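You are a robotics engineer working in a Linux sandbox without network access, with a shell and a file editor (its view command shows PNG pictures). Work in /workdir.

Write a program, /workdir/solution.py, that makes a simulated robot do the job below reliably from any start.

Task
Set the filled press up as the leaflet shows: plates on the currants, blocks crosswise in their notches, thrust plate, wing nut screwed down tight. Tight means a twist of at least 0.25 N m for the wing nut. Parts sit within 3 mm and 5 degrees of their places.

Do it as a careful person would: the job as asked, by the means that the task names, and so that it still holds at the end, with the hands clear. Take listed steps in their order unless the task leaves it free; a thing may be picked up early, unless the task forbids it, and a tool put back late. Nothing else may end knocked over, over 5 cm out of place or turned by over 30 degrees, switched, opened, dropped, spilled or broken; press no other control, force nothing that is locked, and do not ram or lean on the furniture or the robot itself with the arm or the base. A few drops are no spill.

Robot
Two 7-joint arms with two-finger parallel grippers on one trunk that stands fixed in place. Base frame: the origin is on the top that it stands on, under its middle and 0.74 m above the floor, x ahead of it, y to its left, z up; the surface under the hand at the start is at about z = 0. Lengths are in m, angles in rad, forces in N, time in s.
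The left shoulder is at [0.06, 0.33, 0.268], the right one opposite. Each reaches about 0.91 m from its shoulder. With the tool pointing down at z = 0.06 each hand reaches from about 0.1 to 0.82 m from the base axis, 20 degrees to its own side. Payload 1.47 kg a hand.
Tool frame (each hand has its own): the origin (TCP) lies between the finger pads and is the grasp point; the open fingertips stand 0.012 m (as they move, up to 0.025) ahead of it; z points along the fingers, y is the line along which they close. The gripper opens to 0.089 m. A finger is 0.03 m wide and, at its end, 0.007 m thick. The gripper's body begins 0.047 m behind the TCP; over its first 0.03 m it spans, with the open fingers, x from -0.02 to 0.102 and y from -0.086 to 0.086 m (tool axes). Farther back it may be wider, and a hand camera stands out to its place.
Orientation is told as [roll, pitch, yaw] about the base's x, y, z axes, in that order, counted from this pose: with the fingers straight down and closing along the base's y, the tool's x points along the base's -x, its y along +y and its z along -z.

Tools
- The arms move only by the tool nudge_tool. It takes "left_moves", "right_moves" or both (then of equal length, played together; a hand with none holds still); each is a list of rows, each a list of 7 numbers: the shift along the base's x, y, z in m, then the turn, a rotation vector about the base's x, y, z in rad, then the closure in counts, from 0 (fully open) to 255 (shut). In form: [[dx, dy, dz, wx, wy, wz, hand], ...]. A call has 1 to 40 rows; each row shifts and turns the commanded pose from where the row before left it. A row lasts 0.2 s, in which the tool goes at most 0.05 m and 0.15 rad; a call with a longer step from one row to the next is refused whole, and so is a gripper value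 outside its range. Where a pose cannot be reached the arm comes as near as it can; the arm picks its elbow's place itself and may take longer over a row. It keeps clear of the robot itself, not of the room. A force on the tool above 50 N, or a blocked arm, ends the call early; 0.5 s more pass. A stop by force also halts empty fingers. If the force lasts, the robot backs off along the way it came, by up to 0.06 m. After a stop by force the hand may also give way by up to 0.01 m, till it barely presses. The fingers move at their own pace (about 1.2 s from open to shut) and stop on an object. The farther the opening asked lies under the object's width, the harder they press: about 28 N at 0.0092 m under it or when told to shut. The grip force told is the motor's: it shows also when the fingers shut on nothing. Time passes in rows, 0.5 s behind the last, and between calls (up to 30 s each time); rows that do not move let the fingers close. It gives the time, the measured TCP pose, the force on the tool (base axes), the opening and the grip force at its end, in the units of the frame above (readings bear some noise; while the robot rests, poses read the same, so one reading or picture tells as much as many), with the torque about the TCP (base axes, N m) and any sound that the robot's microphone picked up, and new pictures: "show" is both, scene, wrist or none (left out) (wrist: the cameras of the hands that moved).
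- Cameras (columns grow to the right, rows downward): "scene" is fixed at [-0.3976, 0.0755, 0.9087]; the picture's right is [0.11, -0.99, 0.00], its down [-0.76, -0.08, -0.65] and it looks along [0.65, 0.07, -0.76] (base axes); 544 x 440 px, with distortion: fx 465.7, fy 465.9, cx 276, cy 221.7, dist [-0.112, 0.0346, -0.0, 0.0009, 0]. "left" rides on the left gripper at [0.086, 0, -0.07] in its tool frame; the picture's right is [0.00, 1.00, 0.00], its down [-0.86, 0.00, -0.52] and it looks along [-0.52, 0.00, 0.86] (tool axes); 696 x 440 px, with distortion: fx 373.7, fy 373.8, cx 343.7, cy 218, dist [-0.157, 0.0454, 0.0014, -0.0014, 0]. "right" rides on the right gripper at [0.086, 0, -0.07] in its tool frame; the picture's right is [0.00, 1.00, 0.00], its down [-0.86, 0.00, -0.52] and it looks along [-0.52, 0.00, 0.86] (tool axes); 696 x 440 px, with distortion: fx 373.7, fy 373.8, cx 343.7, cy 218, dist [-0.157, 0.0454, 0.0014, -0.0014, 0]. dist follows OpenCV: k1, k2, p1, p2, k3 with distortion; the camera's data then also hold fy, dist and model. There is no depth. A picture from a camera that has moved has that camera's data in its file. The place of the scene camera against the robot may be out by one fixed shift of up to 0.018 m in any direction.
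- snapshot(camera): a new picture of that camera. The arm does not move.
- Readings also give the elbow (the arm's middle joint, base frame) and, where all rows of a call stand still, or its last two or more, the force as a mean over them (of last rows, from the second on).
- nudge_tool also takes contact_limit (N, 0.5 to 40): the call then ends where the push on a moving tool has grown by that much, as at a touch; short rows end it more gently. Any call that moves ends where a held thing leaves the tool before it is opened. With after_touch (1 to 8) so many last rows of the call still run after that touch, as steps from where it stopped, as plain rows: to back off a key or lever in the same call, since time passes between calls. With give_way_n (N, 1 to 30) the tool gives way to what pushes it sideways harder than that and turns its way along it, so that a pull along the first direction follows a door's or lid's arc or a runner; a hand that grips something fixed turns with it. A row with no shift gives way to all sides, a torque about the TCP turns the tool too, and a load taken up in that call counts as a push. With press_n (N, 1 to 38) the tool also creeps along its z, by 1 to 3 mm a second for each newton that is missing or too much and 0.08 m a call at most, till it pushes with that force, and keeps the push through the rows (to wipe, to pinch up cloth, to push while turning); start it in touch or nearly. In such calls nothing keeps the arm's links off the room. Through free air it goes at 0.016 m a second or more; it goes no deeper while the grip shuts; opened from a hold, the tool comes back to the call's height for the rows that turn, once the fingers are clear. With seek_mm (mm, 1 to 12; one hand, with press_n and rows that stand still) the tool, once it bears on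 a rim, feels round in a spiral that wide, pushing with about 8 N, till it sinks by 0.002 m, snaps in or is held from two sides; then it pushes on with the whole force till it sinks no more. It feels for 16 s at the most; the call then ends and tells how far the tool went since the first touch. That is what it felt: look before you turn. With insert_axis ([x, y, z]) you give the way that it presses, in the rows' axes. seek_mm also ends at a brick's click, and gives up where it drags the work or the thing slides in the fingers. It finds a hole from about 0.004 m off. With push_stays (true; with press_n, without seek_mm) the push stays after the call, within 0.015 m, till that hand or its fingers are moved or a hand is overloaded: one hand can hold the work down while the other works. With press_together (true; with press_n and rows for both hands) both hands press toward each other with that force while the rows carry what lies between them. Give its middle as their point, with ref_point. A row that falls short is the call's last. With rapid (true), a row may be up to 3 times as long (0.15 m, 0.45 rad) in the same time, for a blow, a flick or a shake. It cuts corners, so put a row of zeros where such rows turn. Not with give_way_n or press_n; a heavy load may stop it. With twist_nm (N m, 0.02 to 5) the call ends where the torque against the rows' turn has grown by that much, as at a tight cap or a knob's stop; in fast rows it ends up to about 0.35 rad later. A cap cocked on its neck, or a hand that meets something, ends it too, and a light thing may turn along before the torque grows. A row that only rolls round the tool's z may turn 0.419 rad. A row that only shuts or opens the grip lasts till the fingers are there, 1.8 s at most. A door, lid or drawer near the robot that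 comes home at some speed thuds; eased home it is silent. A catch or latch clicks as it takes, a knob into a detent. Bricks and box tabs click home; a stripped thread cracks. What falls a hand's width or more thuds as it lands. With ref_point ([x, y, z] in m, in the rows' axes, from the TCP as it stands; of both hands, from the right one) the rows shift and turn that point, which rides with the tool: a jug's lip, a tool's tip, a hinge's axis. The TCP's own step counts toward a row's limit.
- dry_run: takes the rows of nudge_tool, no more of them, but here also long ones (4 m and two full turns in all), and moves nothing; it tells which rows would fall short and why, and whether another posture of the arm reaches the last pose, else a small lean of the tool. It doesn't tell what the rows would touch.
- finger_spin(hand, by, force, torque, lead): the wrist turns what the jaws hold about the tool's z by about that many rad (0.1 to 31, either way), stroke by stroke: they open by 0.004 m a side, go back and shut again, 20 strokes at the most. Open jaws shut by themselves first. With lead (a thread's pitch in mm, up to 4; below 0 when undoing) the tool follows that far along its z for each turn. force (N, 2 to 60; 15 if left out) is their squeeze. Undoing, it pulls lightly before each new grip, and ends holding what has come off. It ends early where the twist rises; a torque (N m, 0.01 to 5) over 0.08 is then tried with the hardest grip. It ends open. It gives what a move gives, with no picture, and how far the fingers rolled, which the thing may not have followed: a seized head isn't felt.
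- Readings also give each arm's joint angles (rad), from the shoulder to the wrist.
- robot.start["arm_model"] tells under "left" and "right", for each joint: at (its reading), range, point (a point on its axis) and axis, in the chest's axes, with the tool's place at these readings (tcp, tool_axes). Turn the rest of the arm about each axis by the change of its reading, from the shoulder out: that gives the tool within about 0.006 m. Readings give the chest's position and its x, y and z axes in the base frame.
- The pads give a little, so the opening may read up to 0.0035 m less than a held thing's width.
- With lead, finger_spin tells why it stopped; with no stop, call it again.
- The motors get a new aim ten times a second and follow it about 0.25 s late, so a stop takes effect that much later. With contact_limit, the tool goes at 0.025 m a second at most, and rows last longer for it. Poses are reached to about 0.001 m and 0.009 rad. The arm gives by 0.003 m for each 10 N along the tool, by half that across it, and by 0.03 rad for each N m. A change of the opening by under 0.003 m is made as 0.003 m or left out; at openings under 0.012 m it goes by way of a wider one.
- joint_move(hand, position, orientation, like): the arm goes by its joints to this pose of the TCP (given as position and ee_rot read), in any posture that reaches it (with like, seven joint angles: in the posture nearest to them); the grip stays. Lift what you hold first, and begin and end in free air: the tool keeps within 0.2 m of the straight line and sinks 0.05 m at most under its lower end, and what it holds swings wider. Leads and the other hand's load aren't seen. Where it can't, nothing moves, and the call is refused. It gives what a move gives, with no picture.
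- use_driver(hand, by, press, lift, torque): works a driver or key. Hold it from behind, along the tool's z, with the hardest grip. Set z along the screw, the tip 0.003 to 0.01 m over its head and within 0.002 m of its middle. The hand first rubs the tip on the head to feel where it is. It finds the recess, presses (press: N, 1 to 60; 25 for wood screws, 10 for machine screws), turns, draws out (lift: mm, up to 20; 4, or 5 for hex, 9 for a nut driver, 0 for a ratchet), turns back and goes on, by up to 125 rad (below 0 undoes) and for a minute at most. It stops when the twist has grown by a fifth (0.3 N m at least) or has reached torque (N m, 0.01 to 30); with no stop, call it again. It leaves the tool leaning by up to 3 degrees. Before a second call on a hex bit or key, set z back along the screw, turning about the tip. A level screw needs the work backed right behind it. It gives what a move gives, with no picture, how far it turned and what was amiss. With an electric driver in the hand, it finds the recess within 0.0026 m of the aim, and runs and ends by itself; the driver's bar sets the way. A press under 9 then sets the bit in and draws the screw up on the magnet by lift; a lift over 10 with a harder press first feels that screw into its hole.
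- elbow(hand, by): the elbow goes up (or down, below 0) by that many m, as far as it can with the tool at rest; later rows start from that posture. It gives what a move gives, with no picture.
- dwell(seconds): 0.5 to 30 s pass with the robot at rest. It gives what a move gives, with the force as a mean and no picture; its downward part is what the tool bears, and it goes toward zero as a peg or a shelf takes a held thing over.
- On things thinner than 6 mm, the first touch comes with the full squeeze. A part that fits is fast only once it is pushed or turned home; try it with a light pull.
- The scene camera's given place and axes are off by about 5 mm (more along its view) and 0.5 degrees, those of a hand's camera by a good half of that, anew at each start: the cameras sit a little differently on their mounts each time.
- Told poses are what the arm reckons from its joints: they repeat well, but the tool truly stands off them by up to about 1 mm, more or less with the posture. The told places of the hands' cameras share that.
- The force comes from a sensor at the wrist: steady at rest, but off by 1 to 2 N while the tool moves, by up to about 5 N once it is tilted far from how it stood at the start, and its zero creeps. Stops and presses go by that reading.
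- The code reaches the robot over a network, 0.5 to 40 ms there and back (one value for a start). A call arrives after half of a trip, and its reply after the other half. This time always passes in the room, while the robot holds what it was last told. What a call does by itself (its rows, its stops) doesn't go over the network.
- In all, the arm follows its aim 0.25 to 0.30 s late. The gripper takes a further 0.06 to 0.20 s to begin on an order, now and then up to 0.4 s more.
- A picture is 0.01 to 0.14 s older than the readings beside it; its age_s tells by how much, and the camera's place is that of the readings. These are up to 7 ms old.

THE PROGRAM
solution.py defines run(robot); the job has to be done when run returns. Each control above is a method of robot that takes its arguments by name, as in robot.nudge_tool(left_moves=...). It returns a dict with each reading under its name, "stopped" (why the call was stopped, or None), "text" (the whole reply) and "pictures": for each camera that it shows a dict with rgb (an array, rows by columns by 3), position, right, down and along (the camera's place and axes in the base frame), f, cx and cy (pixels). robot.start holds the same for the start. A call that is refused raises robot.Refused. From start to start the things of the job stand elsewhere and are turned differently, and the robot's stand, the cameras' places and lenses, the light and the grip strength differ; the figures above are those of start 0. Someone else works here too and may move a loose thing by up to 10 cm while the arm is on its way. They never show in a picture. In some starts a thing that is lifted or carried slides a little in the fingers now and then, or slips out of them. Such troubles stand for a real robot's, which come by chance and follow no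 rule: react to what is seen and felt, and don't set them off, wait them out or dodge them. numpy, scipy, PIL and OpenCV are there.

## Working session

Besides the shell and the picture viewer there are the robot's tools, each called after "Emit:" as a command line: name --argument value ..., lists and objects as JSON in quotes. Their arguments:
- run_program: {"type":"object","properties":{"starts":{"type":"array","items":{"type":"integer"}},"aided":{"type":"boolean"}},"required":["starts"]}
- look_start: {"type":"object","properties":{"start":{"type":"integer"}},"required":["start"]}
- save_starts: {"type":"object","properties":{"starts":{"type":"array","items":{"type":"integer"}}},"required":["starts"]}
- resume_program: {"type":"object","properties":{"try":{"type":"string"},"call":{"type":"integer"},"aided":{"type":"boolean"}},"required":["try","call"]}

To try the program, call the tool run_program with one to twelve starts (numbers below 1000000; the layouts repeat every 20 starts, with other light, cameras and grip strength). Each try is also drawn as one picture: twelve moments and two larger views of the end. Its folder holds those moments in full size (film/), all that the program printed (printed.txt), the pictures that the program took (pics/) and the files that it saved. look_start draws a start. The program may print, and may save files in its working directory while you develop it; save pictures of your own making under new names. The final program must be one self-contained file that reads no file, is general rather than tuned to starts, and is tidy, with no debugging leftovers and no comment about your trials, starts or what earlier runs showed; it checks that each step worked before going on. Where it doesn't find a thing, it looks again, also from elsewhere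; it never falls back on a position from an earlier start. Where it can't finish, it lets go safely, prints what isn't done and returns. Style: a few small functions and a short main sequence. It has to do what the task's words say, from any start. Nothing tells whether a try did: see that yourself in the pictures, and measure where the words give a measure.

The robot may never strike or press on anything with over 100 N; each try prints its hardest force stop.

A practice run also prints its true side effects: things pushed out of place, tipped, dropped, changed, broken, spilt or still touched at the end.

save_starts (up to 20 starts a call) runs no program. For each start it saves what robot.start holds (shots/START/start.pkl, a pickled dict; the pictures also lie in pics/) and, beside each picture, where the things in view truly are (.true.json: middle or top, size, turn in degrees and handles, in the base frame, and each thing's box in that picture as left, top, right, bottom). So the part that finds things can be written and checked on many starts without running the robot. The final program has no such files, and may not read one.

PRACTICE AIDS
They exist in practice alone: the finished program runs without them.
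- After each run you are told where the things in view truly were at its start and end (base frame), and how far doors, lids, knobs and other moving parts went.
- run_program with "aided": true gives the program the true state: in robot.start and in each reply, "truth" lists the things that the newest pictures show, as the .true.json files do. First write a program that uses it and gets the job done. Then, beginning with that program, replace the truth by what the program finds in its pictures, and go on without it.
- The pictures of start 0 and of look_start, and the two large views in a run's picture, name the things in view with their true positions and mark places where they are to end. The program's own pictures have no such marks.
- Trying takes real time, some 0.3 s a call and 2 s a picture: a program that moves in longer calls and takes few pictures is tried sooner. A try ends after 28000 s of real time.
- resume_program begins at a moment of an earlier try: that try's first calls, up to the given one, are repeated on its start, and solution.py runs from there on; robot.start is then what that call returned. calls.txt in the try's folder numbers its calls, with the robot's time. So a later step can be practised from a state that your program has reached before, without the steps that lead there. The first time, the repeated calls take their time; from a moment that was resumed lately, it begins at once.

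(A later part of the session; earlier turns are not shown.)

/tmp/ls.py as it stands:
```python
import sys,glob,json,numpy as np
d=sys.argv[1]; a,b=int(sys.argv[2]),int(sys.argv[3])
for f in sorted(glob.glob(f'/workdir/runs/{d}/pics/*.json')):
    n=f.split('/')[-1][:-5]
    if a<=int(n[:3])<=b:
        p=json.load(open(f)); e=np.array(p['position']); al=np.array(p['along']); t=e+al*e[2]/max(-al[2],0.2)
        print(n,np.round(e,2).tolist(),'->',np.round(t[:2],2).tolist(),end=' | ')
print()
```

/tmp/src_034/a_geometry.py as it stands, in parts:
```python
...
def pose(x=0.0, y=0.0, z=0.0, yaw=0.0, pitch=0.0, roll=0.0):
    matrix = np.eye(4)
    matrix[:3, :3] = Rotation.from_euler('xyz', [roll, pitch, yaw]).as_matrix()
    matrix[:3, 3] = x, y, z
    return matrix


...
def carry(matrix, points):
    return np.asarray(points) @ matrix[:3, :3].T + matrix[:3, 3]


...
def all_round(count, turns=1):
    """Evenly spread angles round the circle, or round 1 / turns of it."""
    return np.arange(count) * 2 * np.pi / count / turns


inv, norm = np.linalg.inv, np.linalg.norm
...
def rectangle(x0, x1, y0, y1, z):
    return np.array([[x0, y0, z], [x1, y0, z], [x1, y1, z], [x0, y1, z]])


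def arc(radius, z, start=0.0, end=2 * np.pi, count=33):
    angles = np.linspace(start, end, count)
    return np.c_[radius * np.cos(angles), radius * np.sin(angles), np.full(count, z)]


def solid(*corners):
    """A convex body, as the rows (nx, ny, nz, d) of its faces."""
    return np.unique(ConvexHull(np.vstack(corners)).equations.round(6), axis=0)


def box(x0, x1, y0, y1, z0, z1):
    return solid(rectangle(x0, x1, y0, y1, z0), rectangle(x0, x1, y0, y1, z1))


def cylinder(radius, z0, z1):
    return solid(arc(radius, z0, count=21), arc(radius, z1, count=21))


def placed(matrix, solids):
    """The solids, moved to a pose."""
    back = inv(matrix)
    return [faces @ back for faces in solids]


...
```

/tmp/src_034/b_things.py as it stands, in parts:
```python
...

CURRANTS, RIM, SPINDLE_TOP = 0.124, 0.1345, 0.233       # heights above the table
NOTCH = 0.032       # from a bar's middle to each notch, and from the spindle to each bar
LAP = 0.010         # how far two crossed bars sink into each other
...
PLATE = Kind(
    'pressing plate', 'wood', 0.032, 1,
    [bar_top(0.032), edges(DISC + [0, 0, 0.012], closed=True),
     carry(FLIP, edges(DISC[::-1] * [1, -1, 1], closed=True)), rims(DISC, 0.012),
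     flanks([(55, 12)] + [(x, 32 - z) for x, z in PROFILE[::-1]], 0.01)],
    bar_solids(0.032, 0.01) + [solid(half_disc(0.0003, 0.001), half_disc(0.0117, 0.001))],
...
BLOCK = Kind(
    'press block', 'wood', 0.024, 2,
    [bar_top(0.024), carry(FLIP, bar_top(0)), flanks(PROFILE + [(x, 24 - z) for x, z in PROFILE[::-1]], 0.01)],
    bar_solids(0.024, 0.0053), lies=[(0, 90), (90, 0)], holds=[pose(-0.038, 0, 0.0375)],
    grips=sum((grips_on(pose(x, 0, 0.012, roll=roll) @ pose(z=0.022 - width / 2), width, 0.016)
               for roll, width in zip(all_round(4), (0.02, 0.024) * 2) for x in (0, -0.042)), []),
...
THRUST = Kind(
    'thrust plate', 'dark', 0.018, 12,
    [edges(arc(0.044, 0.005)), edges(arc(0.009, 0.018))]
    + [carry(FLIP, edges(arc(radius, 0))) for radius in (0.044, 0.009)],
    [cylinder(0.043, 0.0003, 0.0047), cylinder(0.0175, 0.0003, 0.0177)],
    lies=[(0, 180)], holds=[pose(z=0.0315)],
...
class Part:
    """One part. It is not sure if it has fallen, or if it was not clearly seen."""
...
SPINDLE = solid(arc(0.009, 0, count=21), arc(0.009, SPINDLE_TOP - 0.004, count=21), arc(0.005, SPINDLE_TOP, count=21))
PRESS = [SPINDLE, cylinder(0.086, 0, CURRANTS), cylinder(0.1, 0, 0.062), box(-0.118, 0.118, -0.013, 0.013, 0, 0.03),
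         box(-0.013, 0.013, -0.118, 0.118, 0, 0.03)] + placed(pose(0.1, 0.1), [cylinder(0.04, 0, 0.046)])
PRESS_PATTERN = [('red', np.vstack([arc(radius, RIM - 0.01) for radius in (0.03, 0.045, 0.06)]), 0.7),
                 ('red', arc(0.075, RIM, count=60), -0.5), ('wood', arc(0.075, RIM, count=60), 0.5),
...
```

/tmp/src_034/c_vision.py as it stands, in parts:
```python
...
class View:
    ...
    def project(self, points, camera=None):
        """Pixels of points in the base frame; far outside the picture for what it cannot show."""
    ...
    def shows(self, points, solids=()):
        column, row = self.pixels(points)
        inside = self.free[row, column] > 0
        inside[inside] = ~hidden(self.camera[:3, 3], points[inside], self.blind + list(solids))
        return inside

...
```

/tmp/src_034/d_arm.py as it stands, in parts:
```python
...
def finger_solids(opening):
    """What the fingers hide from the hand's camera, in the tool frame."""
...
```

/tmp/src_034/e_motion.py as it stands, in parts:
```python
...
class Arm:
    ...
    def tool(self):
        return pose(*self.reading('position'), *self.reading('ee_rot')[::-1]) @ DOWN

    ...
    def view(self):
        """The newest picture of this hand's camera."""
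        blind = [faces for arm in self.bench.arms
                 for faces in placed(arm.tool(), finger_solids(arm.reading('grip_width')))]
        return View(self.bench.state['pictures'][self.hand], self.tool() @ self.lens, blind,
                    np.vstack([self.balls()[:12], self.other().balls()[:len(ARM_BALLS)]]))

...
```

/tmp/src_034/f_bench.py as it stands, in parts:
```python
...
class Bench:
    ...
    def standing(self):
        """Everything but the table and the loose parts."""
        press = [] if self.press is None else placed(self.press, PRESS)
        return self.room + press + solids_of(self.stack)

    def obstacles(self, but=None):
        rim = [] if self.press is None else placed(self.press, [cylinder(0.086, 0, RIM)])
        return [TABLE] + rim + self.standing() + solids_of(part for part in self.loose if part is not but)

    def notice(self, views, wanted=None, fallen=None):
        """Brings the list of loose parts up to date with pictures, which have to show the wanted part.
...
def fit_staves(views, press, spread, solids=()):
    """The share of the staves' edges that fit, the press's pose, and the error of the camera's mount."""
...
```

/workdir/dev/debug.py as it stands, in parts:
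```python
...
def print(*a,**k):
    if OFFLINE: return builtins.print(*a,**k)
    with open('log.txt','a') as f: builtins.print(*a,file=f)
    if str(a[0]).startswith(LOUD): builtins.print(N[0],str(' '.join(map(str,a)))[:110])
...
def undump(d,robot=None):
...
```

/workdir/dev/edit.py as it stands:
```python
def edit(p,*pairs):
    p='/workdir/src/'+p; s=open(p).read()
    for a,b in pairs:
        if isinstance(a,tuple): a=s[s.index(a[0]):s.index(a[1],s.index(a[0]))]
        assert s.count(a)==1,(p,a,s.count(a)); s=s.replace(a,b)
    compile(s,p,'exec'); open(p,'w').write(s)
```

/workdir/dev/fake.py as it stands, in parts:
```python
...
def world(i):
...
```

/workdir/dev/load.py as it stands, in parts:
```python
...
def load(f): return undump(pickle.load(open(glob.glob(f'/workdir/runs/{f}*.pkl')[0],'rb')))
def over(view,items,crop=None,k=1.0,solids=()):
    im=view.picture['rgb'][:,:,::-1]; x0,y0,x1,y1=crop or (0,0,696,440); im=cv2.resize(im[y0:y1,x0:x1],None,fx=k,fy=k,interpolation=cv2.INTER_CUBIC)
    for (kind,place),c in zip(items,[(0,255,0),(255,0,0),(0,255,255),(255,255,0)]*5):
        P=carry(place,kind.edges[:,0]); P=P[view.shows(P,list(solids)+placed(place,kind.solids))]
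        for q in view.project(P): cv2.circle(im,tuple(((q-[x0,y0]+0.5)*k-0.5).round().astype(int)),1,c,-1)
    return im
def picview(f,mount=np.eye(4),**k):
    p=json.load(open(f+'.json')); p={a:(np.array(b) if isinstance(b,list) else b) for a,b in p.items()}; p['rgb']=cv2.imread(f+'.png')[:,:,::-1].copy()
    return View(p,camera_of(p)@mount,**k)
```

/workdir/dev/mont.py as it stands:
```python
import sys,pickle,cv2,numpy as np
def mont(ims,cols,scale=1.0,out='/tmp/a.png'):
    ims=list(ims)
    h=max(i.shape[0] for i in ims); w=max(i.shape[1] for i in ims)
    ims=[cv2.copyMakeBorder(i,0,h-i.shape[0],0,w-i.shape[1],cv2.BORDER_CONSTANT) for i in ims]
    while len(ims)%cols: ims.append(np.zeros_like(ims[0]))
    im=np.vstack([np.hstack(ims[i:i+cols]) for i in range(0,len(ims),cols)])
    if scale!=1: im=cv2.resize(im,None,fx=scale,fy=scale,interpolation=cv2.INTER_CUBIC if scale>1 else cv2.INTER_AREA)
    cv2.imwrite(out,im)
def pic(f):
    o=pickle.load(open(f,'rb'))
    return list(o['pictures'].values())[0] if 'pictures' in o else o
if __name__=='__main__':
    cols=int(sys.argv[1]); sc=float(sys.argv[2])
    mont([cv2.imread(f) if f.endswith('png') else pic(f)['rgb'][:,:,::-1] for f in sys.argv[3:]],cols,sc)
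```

View /tmp/a300.png

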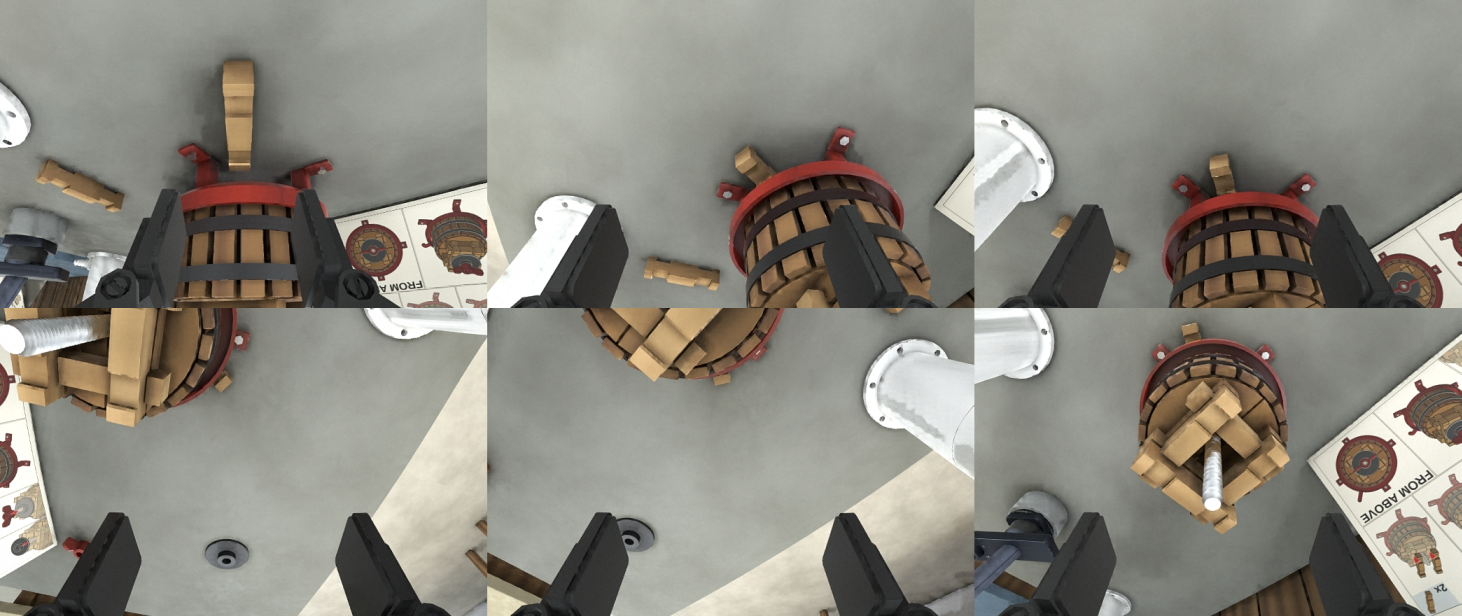

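View /tmp/a307.png

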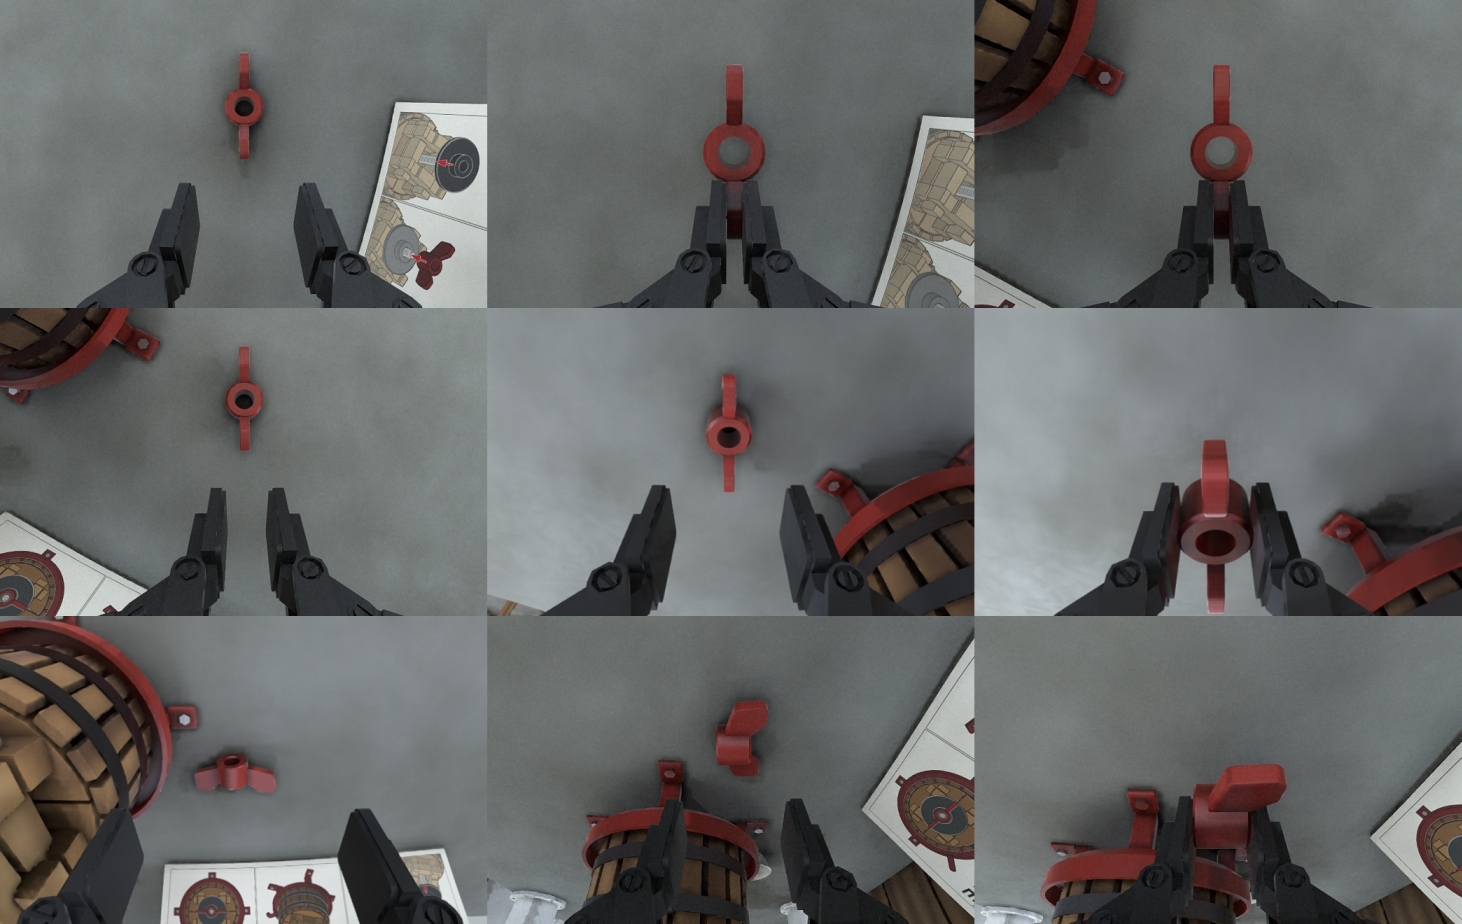

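```bash
cd /workdir/runs && python3 /tmp/ls.py 036_start316 60 203; P=036_start316/film; python3 ../dev/mont.py 3 0.9 $P/{04_244s,05_342s,06_446s,07_618s,09_1161s,11_1622s}.png; cp /tmp/a.png /tmp/a316.png;  sed -n '365,403p' 036_start316/calls.txt | tr '\n' ';'
```

```text
063_left [0.21, 0.52, 0.2] -> [0.29, 0.42] | 070_left [0.24, 0.49, 0.15] -> [0.3, 0.42] | 075_left [0.34, 0.29, 0.27] -> [0.22, 0.18] | 077_left [0.35, 0.28, 0.26] -> [0.24, 0.17] | 085_left [0.36, 0.28, 0.34] -> [0.21, 0.13] | 090_left [0.42, -0.05, 0.2] -> [0.3, -0.05] | 097_left [0.38, -0.05, 0.14] -> [0.29, -0.05] | 103_left [0.43, 0.13, 0.25] -> [0.36, 0.0] | 105_left [0.37, 0.15, 0.25] -> [0.37, -0.0] | 109_left [0.24, 0.02, 0.25] -> [0.4, 0.02] | 111_left [0.37, -0.1, 0.25] -> [0.37, 0.05] | 115_left [0.17, -0.16, 0.2] -> [0.2, -0.04] | 122_left [0.18, -0.12, 0.14] -> [0.2, -0.04] | 125_left [0.4, 0.21, 0.29] -> [0.28, 0.33] | 128_left [0.4, 0.21, 0.27] -> [0.29, 0.32] | 135_left [0.4, 0.21, 0.35] -> [0.25, 0.36] | 140_left [0.22, -0.04, 0.15] -> [0.26, 0.19] | 147_left [0.22, -0.04, 0.09] -> [0.25, 0.1] | 150_left [0.35, -0.17, 0.12] -> [0.26, -0.01] | 156_left [0.38, -0.21, 0.15] -> [0.26, -0.01] | 159_left [0.32, -0.12, 0.2] -> [0.26, -0.01] | 166_left [0.3, -0.08, 0.14] -> [0.26, -0.01] | 168_left [0.36, 0.16, 0.29] -> [0.24, 0.28] | 170_left [0.36, 0.16, 0.27] -> [0.25, 0.27] | 178_left [0.35, 0.17, 0.36] -> [0.22, 0.31] | 182_left [0.09, -0.16, 0.21] -> [0.09, -0.14] | 189_left [0.09, -0.2, 0.17] -> [0.09, -0.18] | 193_left [0.26, -0.08, 0.25] -> [0.13, -0.16] | 198_left [0.04, -0.08, 0.25] -> [0.17, -0.16] | 200_left [-0.1, -0.14, 0.25] -> [0.05, -0.14] | 203_left [0.36, -0.27, 0.25] -> [0.23, -0.19] | 
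365 931.7 s joint_move;366 932.5 s nudge_tool;367 934.5 s joint_move;368 936.2 s joint_move;369 937.9 s joint_move;370 939.5 s joint_move;371 940.3 s nudge_tool;372 941.9 s joint_move;373 942.7 s nudge_tool;374 959.7 s nudge_tool;375 963.1 s joint_move;376 963.8 s nudge_tool;377 966.2 s joint_move;378 970.8 s joint_move;379 971.6 s nudge_tool;380 973.2 s joint_move;381 974.0 s nudge_tool;382 993.0 s nudge_tool;383 1007.3 s nudge_tool;384 1038.0 s nudge_tool;385 1068.8 s nudge_tool;386 1099.5 s nudge_tool;387 1130.3 s nudge_tool;388 1161.0 s nudge_tool;389 1191.8 s nudge_tool;390 1222.6 s nudge_tool;391 1253.3 s nudge_tool;392 1284.1 s nudge_tool;393 1314.8 s nudge_tool;394 1345.6 s nudge_tool;395 1376.3 s nudge_tool;396 1407.1 s nudge_tool;397 1437.9 s nudge_tool;398 1468.6 s nudge_tool;399 1499.4 s nudge_tool;400 1530.1 s nudge_tool;401 1560.9 s nudge_tool;402 1591.7 s nudge_tool;403 1622.4 s nudge_tool;
```

View /tmp/a316.png

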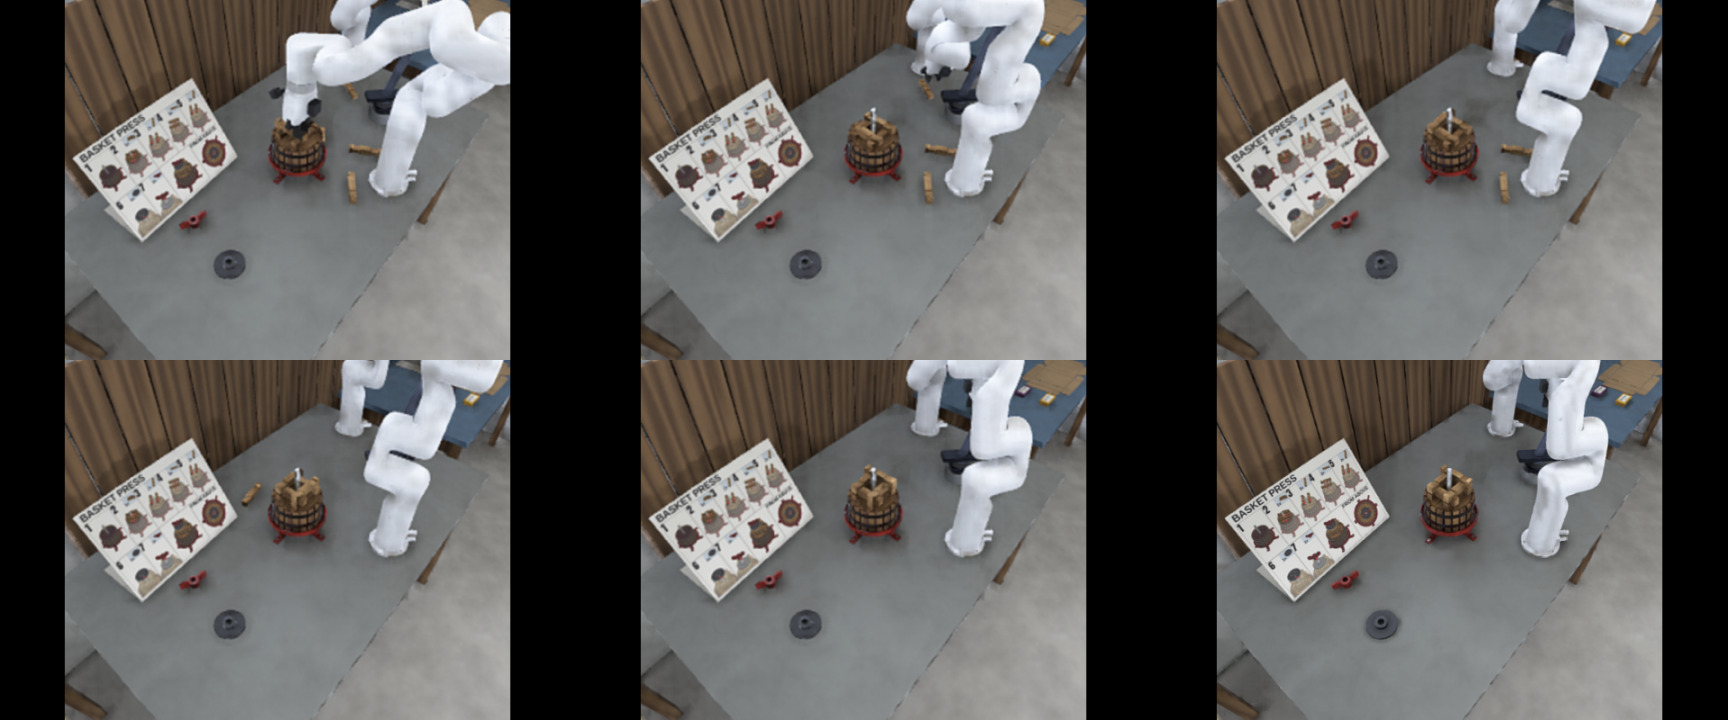

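```bash
cd /workdir/runs && P=036_start316/pics && python3 ../dev/mont.py 3 0.75 $P/{097,103,105,109,111,156,354,364,368}_left.png && cp /tmp/a.png /tmp/a316.png
```

```text
(no output)
```

View /tmp/a316.png

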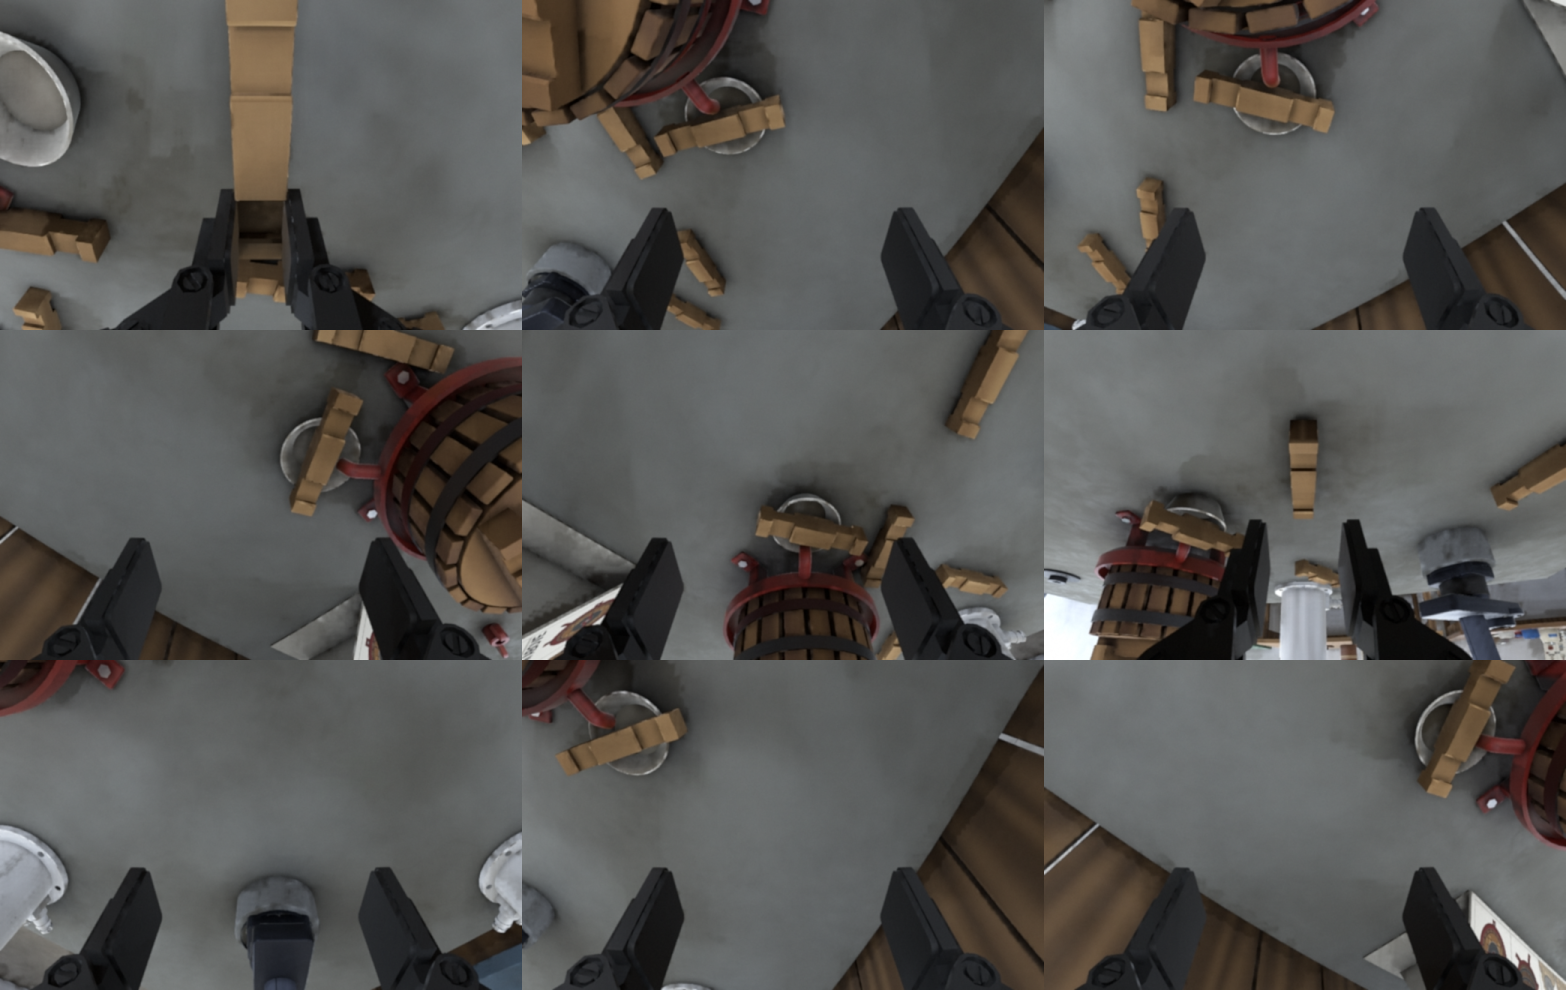

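```bash
cd /workdir && cat dev/fake.py; python3 - <<'E'
import json
for t in json.load(open('/workdir/shots/0/pics/000_scene.true.json'))['things']+json.load(open('/workdir/shots/0/pics/000_left.true.json'))['things']:
    if 'dish' in t['name']: print(t)
E
sed -n '440,458p' runs/036_start307/calls.txt | tr '\n' ';'
cat > /tmp/low.py <<'E'
exec(open('/workdir/dev/load.py').read())
out=[]
for f in sorted(glob.glob('/workdir/runs/03[34]*/*_h*.pkl')):
    d=pickle.load(open(f,'rb')); b=undump(d)
    for a in b.arms:
        if a.hand not in b.state['pictures'] or a is not b.main: continue
        cam=a.tool()@a.lens; loc=carry(inv(b.press),cam[:3,3])
        v=a.view(); P=carry(b.press,arc(0.1,0.03)); s=v.shows(P).mean()
        if loc[2]<0.16 and s>0.7: out.append((loc[2],f[14:],loc.round(2),s))
for o in sorted(out,key=lambda o:o[0])[:14]: print(o)
E
python3 /tmp/low.py
```

```text
exec(open('/workdir/dev/load.py').read())
class Fake:
    class Refused(Exception): pass
    def __init__(s,i): s.start=start(i); s.s=dict(s.start); s.s['stopped']=None; s.s['text']=''; s.n=0; s.L={h:Linkage(s.start,h) for h in ('left','right')}; s.b=None; s.floor=None
    def joint_move(s,hand,position,orientation,like):
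        s.s=dict(s.s); s.s['stopped']=None; s.s[hand+'_position']=position; s.s[hand+'_ee_rot']=orientation; s.s[hand+'_joint angles']=like; s.n+=1; return s.s
    def nudge_tool(s,left_moves=None,right_moves=None,**k):
        h='left' if left_moves else 'right'; s.s=dict(s.s); s.s['stopped']=None; T=pose(*s.s[h+'_position'],*s.s[h+'_ee_rot'][::-1])@DOWN
        rows=left_moves or right_moves; q=[s.s[h+'_joint angles']]; arm=s.b.arms[h=='right']; tot=np.sum(rows,0)
        if k.get('contact_limit')==3:
            floor=s.floor if s.floor and rows[0][2]>-0.0015 else None
            z=(T@arm.held.place)[2,3]-floor if floor else carry(T,arm.held.points())[:,2].min()
            if z<-tot[2]: rows=[[0,0,-z,0,0,0,rows[0][6]]]; s.s['stopped']='changed by as much'
        if k.get('contact_limit')==7: s.s['stopped']='changed by as much'
        if k.get('twist_nm')==0.25: s.s['stopped']='changed by as much'; s.s[h+'_torque']=[0,0,1]
        for j,r in enumerate(rows):
            T[:3,3]+=r[:3]; T[:3,:3]=Rotation.from_rotvec(r[3:6]).as_matrix()@T[:3,:3]
            if j%4==3 or j==len(rows)-1: q,ok=s.L[h].solve([T],q)
        if not ok[0]: print('  !! nudge short',h,mm(T@DOWN),q[0])
        n=numbers(T@DOWN); s.s[h+'_position']=n[:3]; s.s[h+'_ee_rot']=n[3:][::-1]; s.s[h+'_joint angles']=q[0]; s.s[h+'_grip_width']=0.089*(1-r[6]/255) if r[6]<255 else arm.held_width; s.n+=1
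        return s.s
import os
def world(i):
    P,L=pickle.load(open(f'/workdir/dev/world{i}.pkl','rb'))
    r=Fake(i); b=Bench(r); r.b=b; b.press=P; b.room+=placed(L@pose(0.012),LEAFLET.solids)+placed(P@pose(0,0.43,0,np.pi),[WALL])
    K={k.name:k for k in KINDS}
    b.loose=[Part(K[t['name']],pose(*t['centre'][:2],0,np.radians(t['yaw']))@pose(0,-0.003*(t['name']=='pressing plate'))) for t in truth(i) if t['name'] in K]
    b.on_table=[P[:2,3],L[:2,3]]+[a.linkage.shoulder[:2] for a in b.arms]+[p.place[:2,3] for p in b.loose]
    b.main=min(b.arms, key=lambda arm: norm(arm.linkage.shoulder - P[:3, 3]) - 0.1 * (arm.hand == 'left'))
    for a in b.arms:
        q=a.reading('joint angles'); q[6]-=2.6*np.sign(q[6]); a.swing(q)
    return r,b
def blind():
    """vision replaced by perfect knowledge"""
    g=globals()
    g['fit']=lambda views,kind,start,freedom,solids=():(start,1.0)
    g['drift']=lambda *a:pose()
    g['see_nut']=lambda b,nut:(setattr(nut,'place',pose(*b.press[:2,3],0.216,numbers(nut.place)[3])),numbers(nut.place))[1]
    Bench.notice=lambda *a,**k:None
    Arm.look=lambda s:None
    def ex(b,p): p.sure=True
    g['examine']=ex
    def la(b,k): raise SystemExit('  missing in truth: '+k.name)
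    g['look_around']=la
    _lo=lower_onto
    def lo(b,slots,*a): b.robot.floor=slots[0][2,3]; return _lo(b,slots,*a)
    g['lower_onto']=lo
    _tr=Arm.travel
    def tr(s,o):
        try: return _tr(s,o)
        except Trouble: import traceback; _print('     no way:',len(o),[f.name for f in traceback.extract_stack()[-4:-1]],mm(s.tool()@DOWN),s.reading('joint angles'),o[0].posture if o else ''); raise
    Arm.travel=tr
    _ro=Arm.route; g['ROUTES']=[]
    def ro(s,goal): t=time.time(); w=_ro(s,goal); ROUTES.append((time.time()-t,len(w))); return w
    Arm.route=ro
    _bn=bring_near
    def bn(b,parts):
        try: return _bn(b,parts)
        except Trouble as e:
            if 'neither' in str(e): raise SystemExit('neither '+mm(parts[0].place))
            raise
    g['bring_near']=bn
    _print=g['print']
    g['print']=lambda *a:_print(*a) if str(a[0]).startswith(('Trying','  !!','  put','Not')) else None
{'name': 'juice dish', 'centre': [0.346, 0.078, 0.013], 'size': [0.072, 0.068, 0.025], 'yaw': -135.0, 'tilt': 0, 'foot_top_z': [0.0, 0.025], 'box': [292, 221, 321, 245]}
{'name': 'juice dish', 'centre': [0.346, 0.078, 0.013], 'size': [0.072, 0.068, 0.025], 'yaw': -135.0, 'tilt': 0, 'foot_top_z': [0.0, 0.025], 'box': [126, 51, 186, 117]}
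440 1136.4 s joint_move;441 1138.3 s joint_move;442 1139.6 s nudge_tool;443 1142.4 s joint_move;444 1143.9 s joint_move;445 1145.5 s joint_move;446 1147.1 s nudge_tool;447 1150.8 s nudge_tool;448 1152.2 s nudge_tool;449 1154.3 s nudge_tool;450 1155.6 s nudge_tool;451 1157.1 s nudge_tool;452 1157.9 s nudge_tool;453 1161.5 s joint_move;454 1163.6 s joint_move;455 1164.9 s joint_move;456 1166.3 s joint_move;457 1167.7 s joint_move;458 1168.4 s nudge_tool;
```

```bash
cd /workdir && cat > /tmp/geo.py <<'E'
exec(open('/workdir/dev/load.py').read())
P1=pose(0.3465,0.2193,0,np.radians(-135)); P2=pose(0.45,-0.04,0,np.pi)
items=[('036_start300/pics/268_left',P1),('036_start300/pics/281_left',P1),('036_start316/pics/156_left',P1),('036_start316/pics/109_left',P1),('036_start307/pics/553_right',P2),('036_start316/pics/111_left',P1)]
def rings():
    return [(arc(0.095,0.034,count=90),(0,255,0)),(arc(0.095,0.052,count=90),(255,255,0)),(arc(0.035,0.025,count=40)+[0.1,0.1,0],(0,255,255)),
      (np.linspace([0.067,0.067,0.04],[0.095,0.095,0.04],5),(255,0,0))]+[(np.linspace([0.09,0,0],[0.12,0,0],4)@pose(yaw=y)[:3,:3].T,(255,0,255)) for y in all_round(4)]
if len(sys.argv)>1: exec(open(sys.argv[1]).read())
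ims=[]
for f,P in items:
    v=picview('/workdir/runs/'+f); k=2.6
    c=v.project(carry(P,[[0.03,0.03,0.03]] if '316' in f else [[0,0,0.03]]))[0]
    x0,y0=int(np.clip(c[0]-140,0,416)),int(np.clip(c[1]-130,0,250))
    im=cv2.resize((255*(v.picture['rgb'][y0:y0+190,x0:x0+280,::-1]/255.)**0.7).astype(np.uint8),None,fx=k,fy=k,interpolation=cv2.INTER_CUBIC)
    for pts,col in rings():
        for q in v.project(carry(P,pts)): cv2.circle(im,tuple(((q-[x0,y0]+0.5)*k-0.5).round().astype(int)),2,col,-1)
    ims.append(im)
mont(ims,2)
E
python3 /tmp/geo.py
```

```text
(no output)
```

View /tmp/a.png

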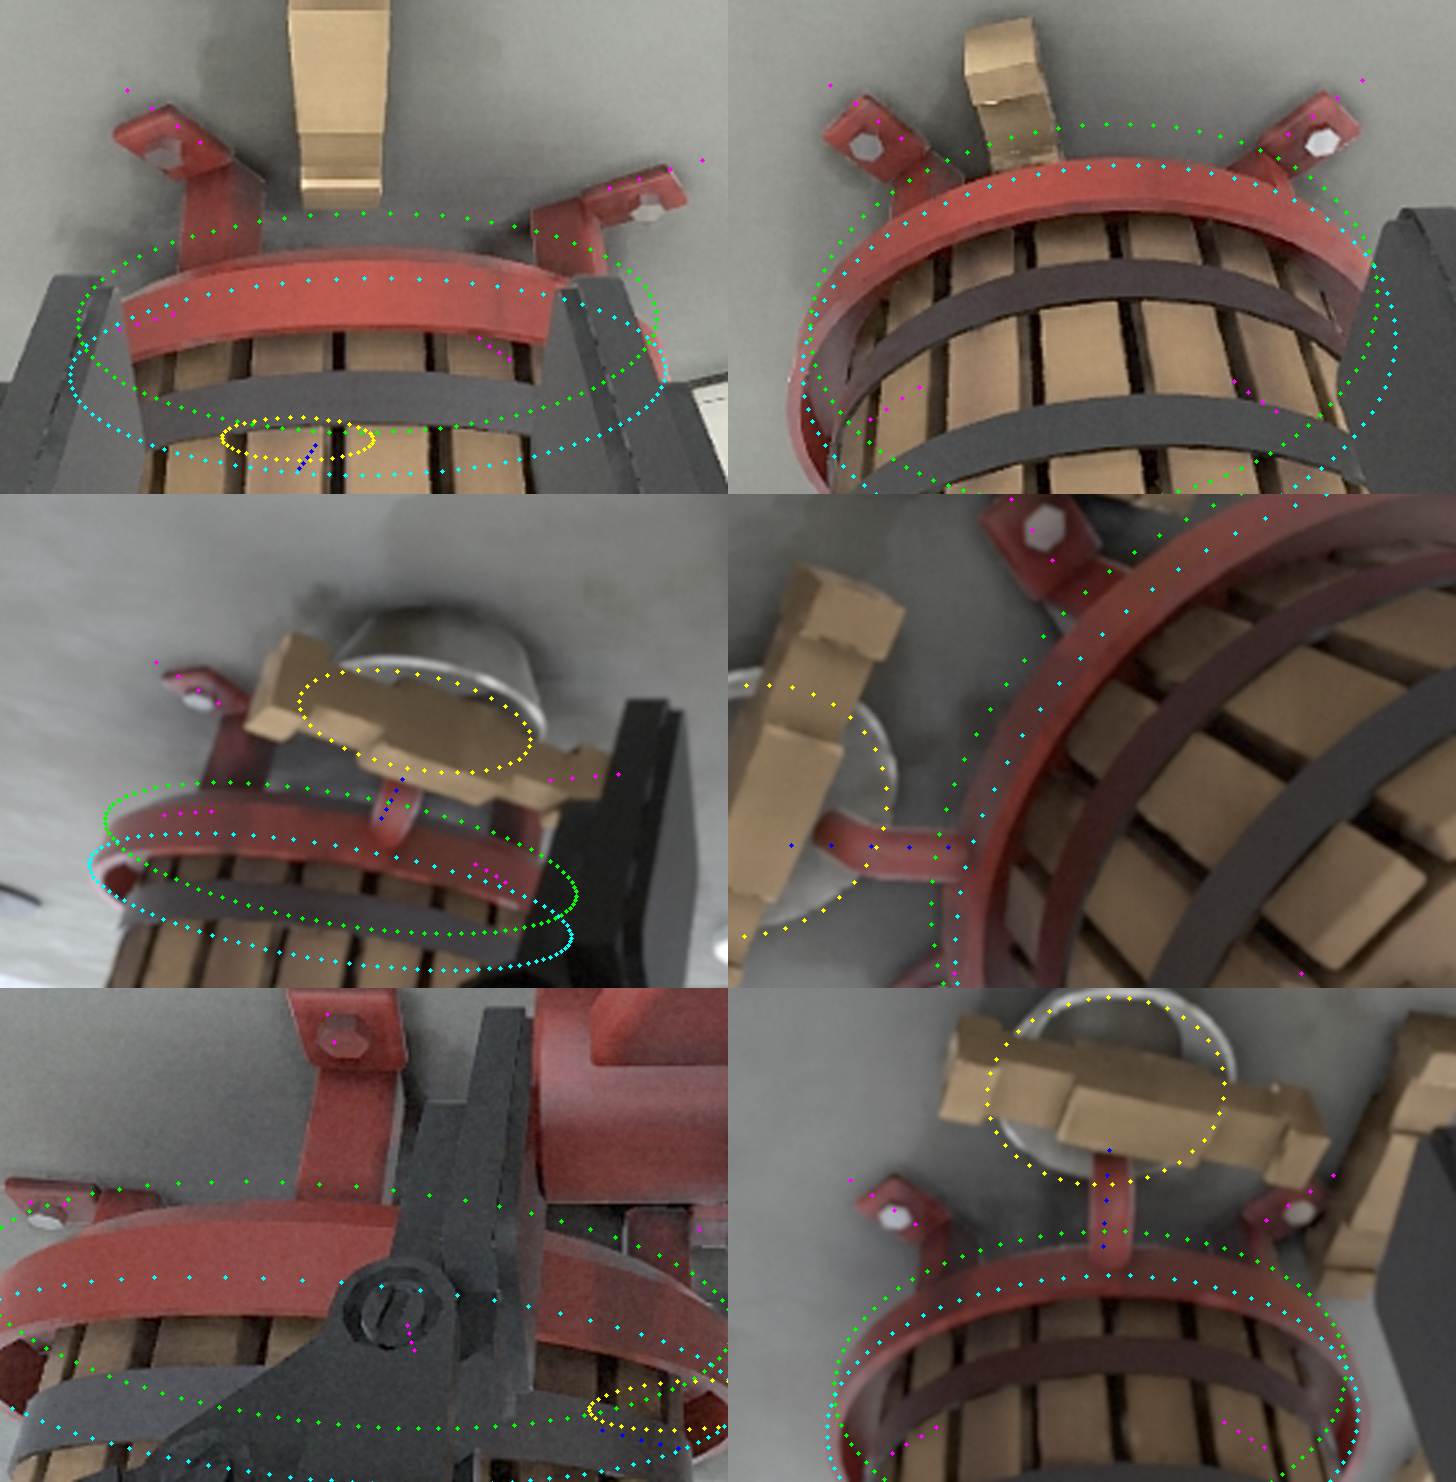

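```bash
cd /workdir && python3 - <<'E'
import sys; sys.path.insert(0,'/workdir/dev')
from edit import edit
edit('b_things.py',
 ("CURRANTS, RIM, SPINDLE_TOP = 0.124, 0.1345, 0.233       # heights above the table",
  "TRAY, CURRANTS, RIM, SPINDLE_TOP = 0.04, 0.124, 0.1345, 0.233       # heights above the table"),
 ("""PRESS = [SPINDLE, cylinder(0.086, 0, CURRANTS), cylinder(0.1, 0, 0.062), box(-0.118, 0.118, -0.013, 0.013, 0, 0.03),
         box(-0.013, 0.013, -0.118, 0.118, 0, 0.03)] + placed(pose(0.1, 0.1), [cylinder(0.04, 0, 0.046)])
""","""LEG = solid(rectangle(0.08, 0.117, -0.012, 0.012, 0), rectangle(0.08, 0.117, -0.012, 0.012, 0.01),
            rectangle(0.064, 0.086, -0.012, 0.012, TRAY))
DISH_AND_SPOUT = [cylinder(0.037, 0, 0.025), box(-0.05, -0.012, -0.007, 0.007, 0.028, 0.052)]
PRESS = ([SPINDLE, cylinder(0.086, TRAY, CURRANTS), cylinder(0.098, TRAY, 0.065)]
         + [LEG @ pose(yaw=yaw) for yaw in all_round(4)] + placed(pose(0.1, 0.1, 0, np.pi / 4), DISH_AND_SPOUT))
"""))
edit('f_bench.py',("[cylinder(0.086, 0, RIM)]","[cylinder(0.086, TRAY, RIM)]"))
E
cat > /tmp/ex.py <<'E'
exec(open('/workdir/dev/fake.py').read())
def views(run,names,b):
    out=[]
    for n in names:
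        v=picview(f'/workdir/runs/{run}/pics/{n}'); arm=b.arms['right' in n]
        tool=v.camera@inv(arm.lens); v.blind=placed(tool,finger_solids(0.089)); out.append(v)
    sh,press,mount=fit_staves(out,b.press,[1e-6]*4+[0.005]*6); print('mount',sh,mm(mount))
    if sh>0.5:
        for v in out: v.camera=v.camera@mount
    return out
def stack(b,n):
    pair=lambda level,yaw:[b.press@pose(z=level,yaw=yaw+h)@pose(y=NOTCH) for h in (0,np.pi)]
    S=[Part(PLATE,s) for s in pair(CURRANTS,0)]; level=CURRANTS+PLATE.height
    for l in (1,2,3): S+=[Part(BLOCK,s) for s in pair(level-LAP,l*np.pi/2)]; level+=BLOCK.height-LAP
    b.stack=(S+[Part(THRUST,b.press@pose(z=level))])[:n]
if __name__=='__main__':
  ims=[]
  for run,lay,n,names,at in [('036_start300',0,6,['279_left','281_left','284_left','286_left'],(0.31,0.354)),('036_start316',16,2,['103_left','105_left','109_left','111_left'],(0.37,0.02)),('036_start316',16,8,['364_left','366_left','368_left','370_left'],(0.42,-0.05)),('036_start300',0,8,['343_left','345_left','347_left','349_left'],(0.347,0.22))]:
    r,b=world(lay); b.press=pose(0.3465,0.2193,0,np.radians(-135)); stack(b,n); b.loose=[]
    V=views(run,names,b); t=time.time()
    b.notice(V,fallen=Part(BLOCK,pose(*at)))
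    print(run,'%.0fs'%(time.time()-t),[(p.kind.name,mm(p.place)) for p in b.loose])
    ims+=[over(v,[(p.kind,p.place) for p in b.loose],solids=b.standing()) for v in V[:2]]
  mont(ims[:4],2)
E
python3 /tmp/ex.py
```

```text
mount 0.4459770114942529 [0.4 -1.7 2.1 | 0.15 0.34 -0.19]
  hunted [('0.48', '[373.5 240.1 161.6 | 133.15 5.76 -12.91]'), ('0.46', '[371.4 240.8 162.2 | 134.08 0.60 -0.64]')]
036_start300 24s [('press block', '[132.4 186.5 0.0 | 133.35 0.00 0.00]')]
mount 0.8726415094339622 [-0.6 2.1 -2.2 | -0.00 -0.20 0.03]
  hunted [('0.82', '[89.4 -168.0 0.7 | -80.07 -0.33 -2.78]'), ('0.79', '[90.4 -167.3 1.2 | 100.13 0.40 2.47]'), ('0.65', '[340.0 77.7 19.4 | 164.52 0.01 -0.26]'), ('0.65', '[340.0 77.6 19.4 | -15.48 -0.02 0.22]'), ('0.66', '[340.0 77.7 19.4 | -15.49 0.00 0.27]')]
036_start316 24s [('press block', '[89.4 -168.0 0.7 | -80.07 -0.33 -2.78]'), ('press block', '[190.0 -75.7 -0.0 | -102.78 0.00 0.00]'), ('press block', '[249.4 122.5 -0.0 | 80.31 0.00 0.00]'), ('press block', '[340.0 77.7 19.4 | -15.49 0.00 0.27]')]
mount 0.0 [0.0 0.0 0.0 | 0.00 0.00 0.00]
  hunted []
036_start316 37s []
mount 0.5441666666666667 [0.7 -0.9 5.2 | -0.09 0.22 0.30]
  hunted [('0.40', '[353.9 215.1 145.6 | -134.85 -0.06 0.45]')]
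036_start300 28s []
```

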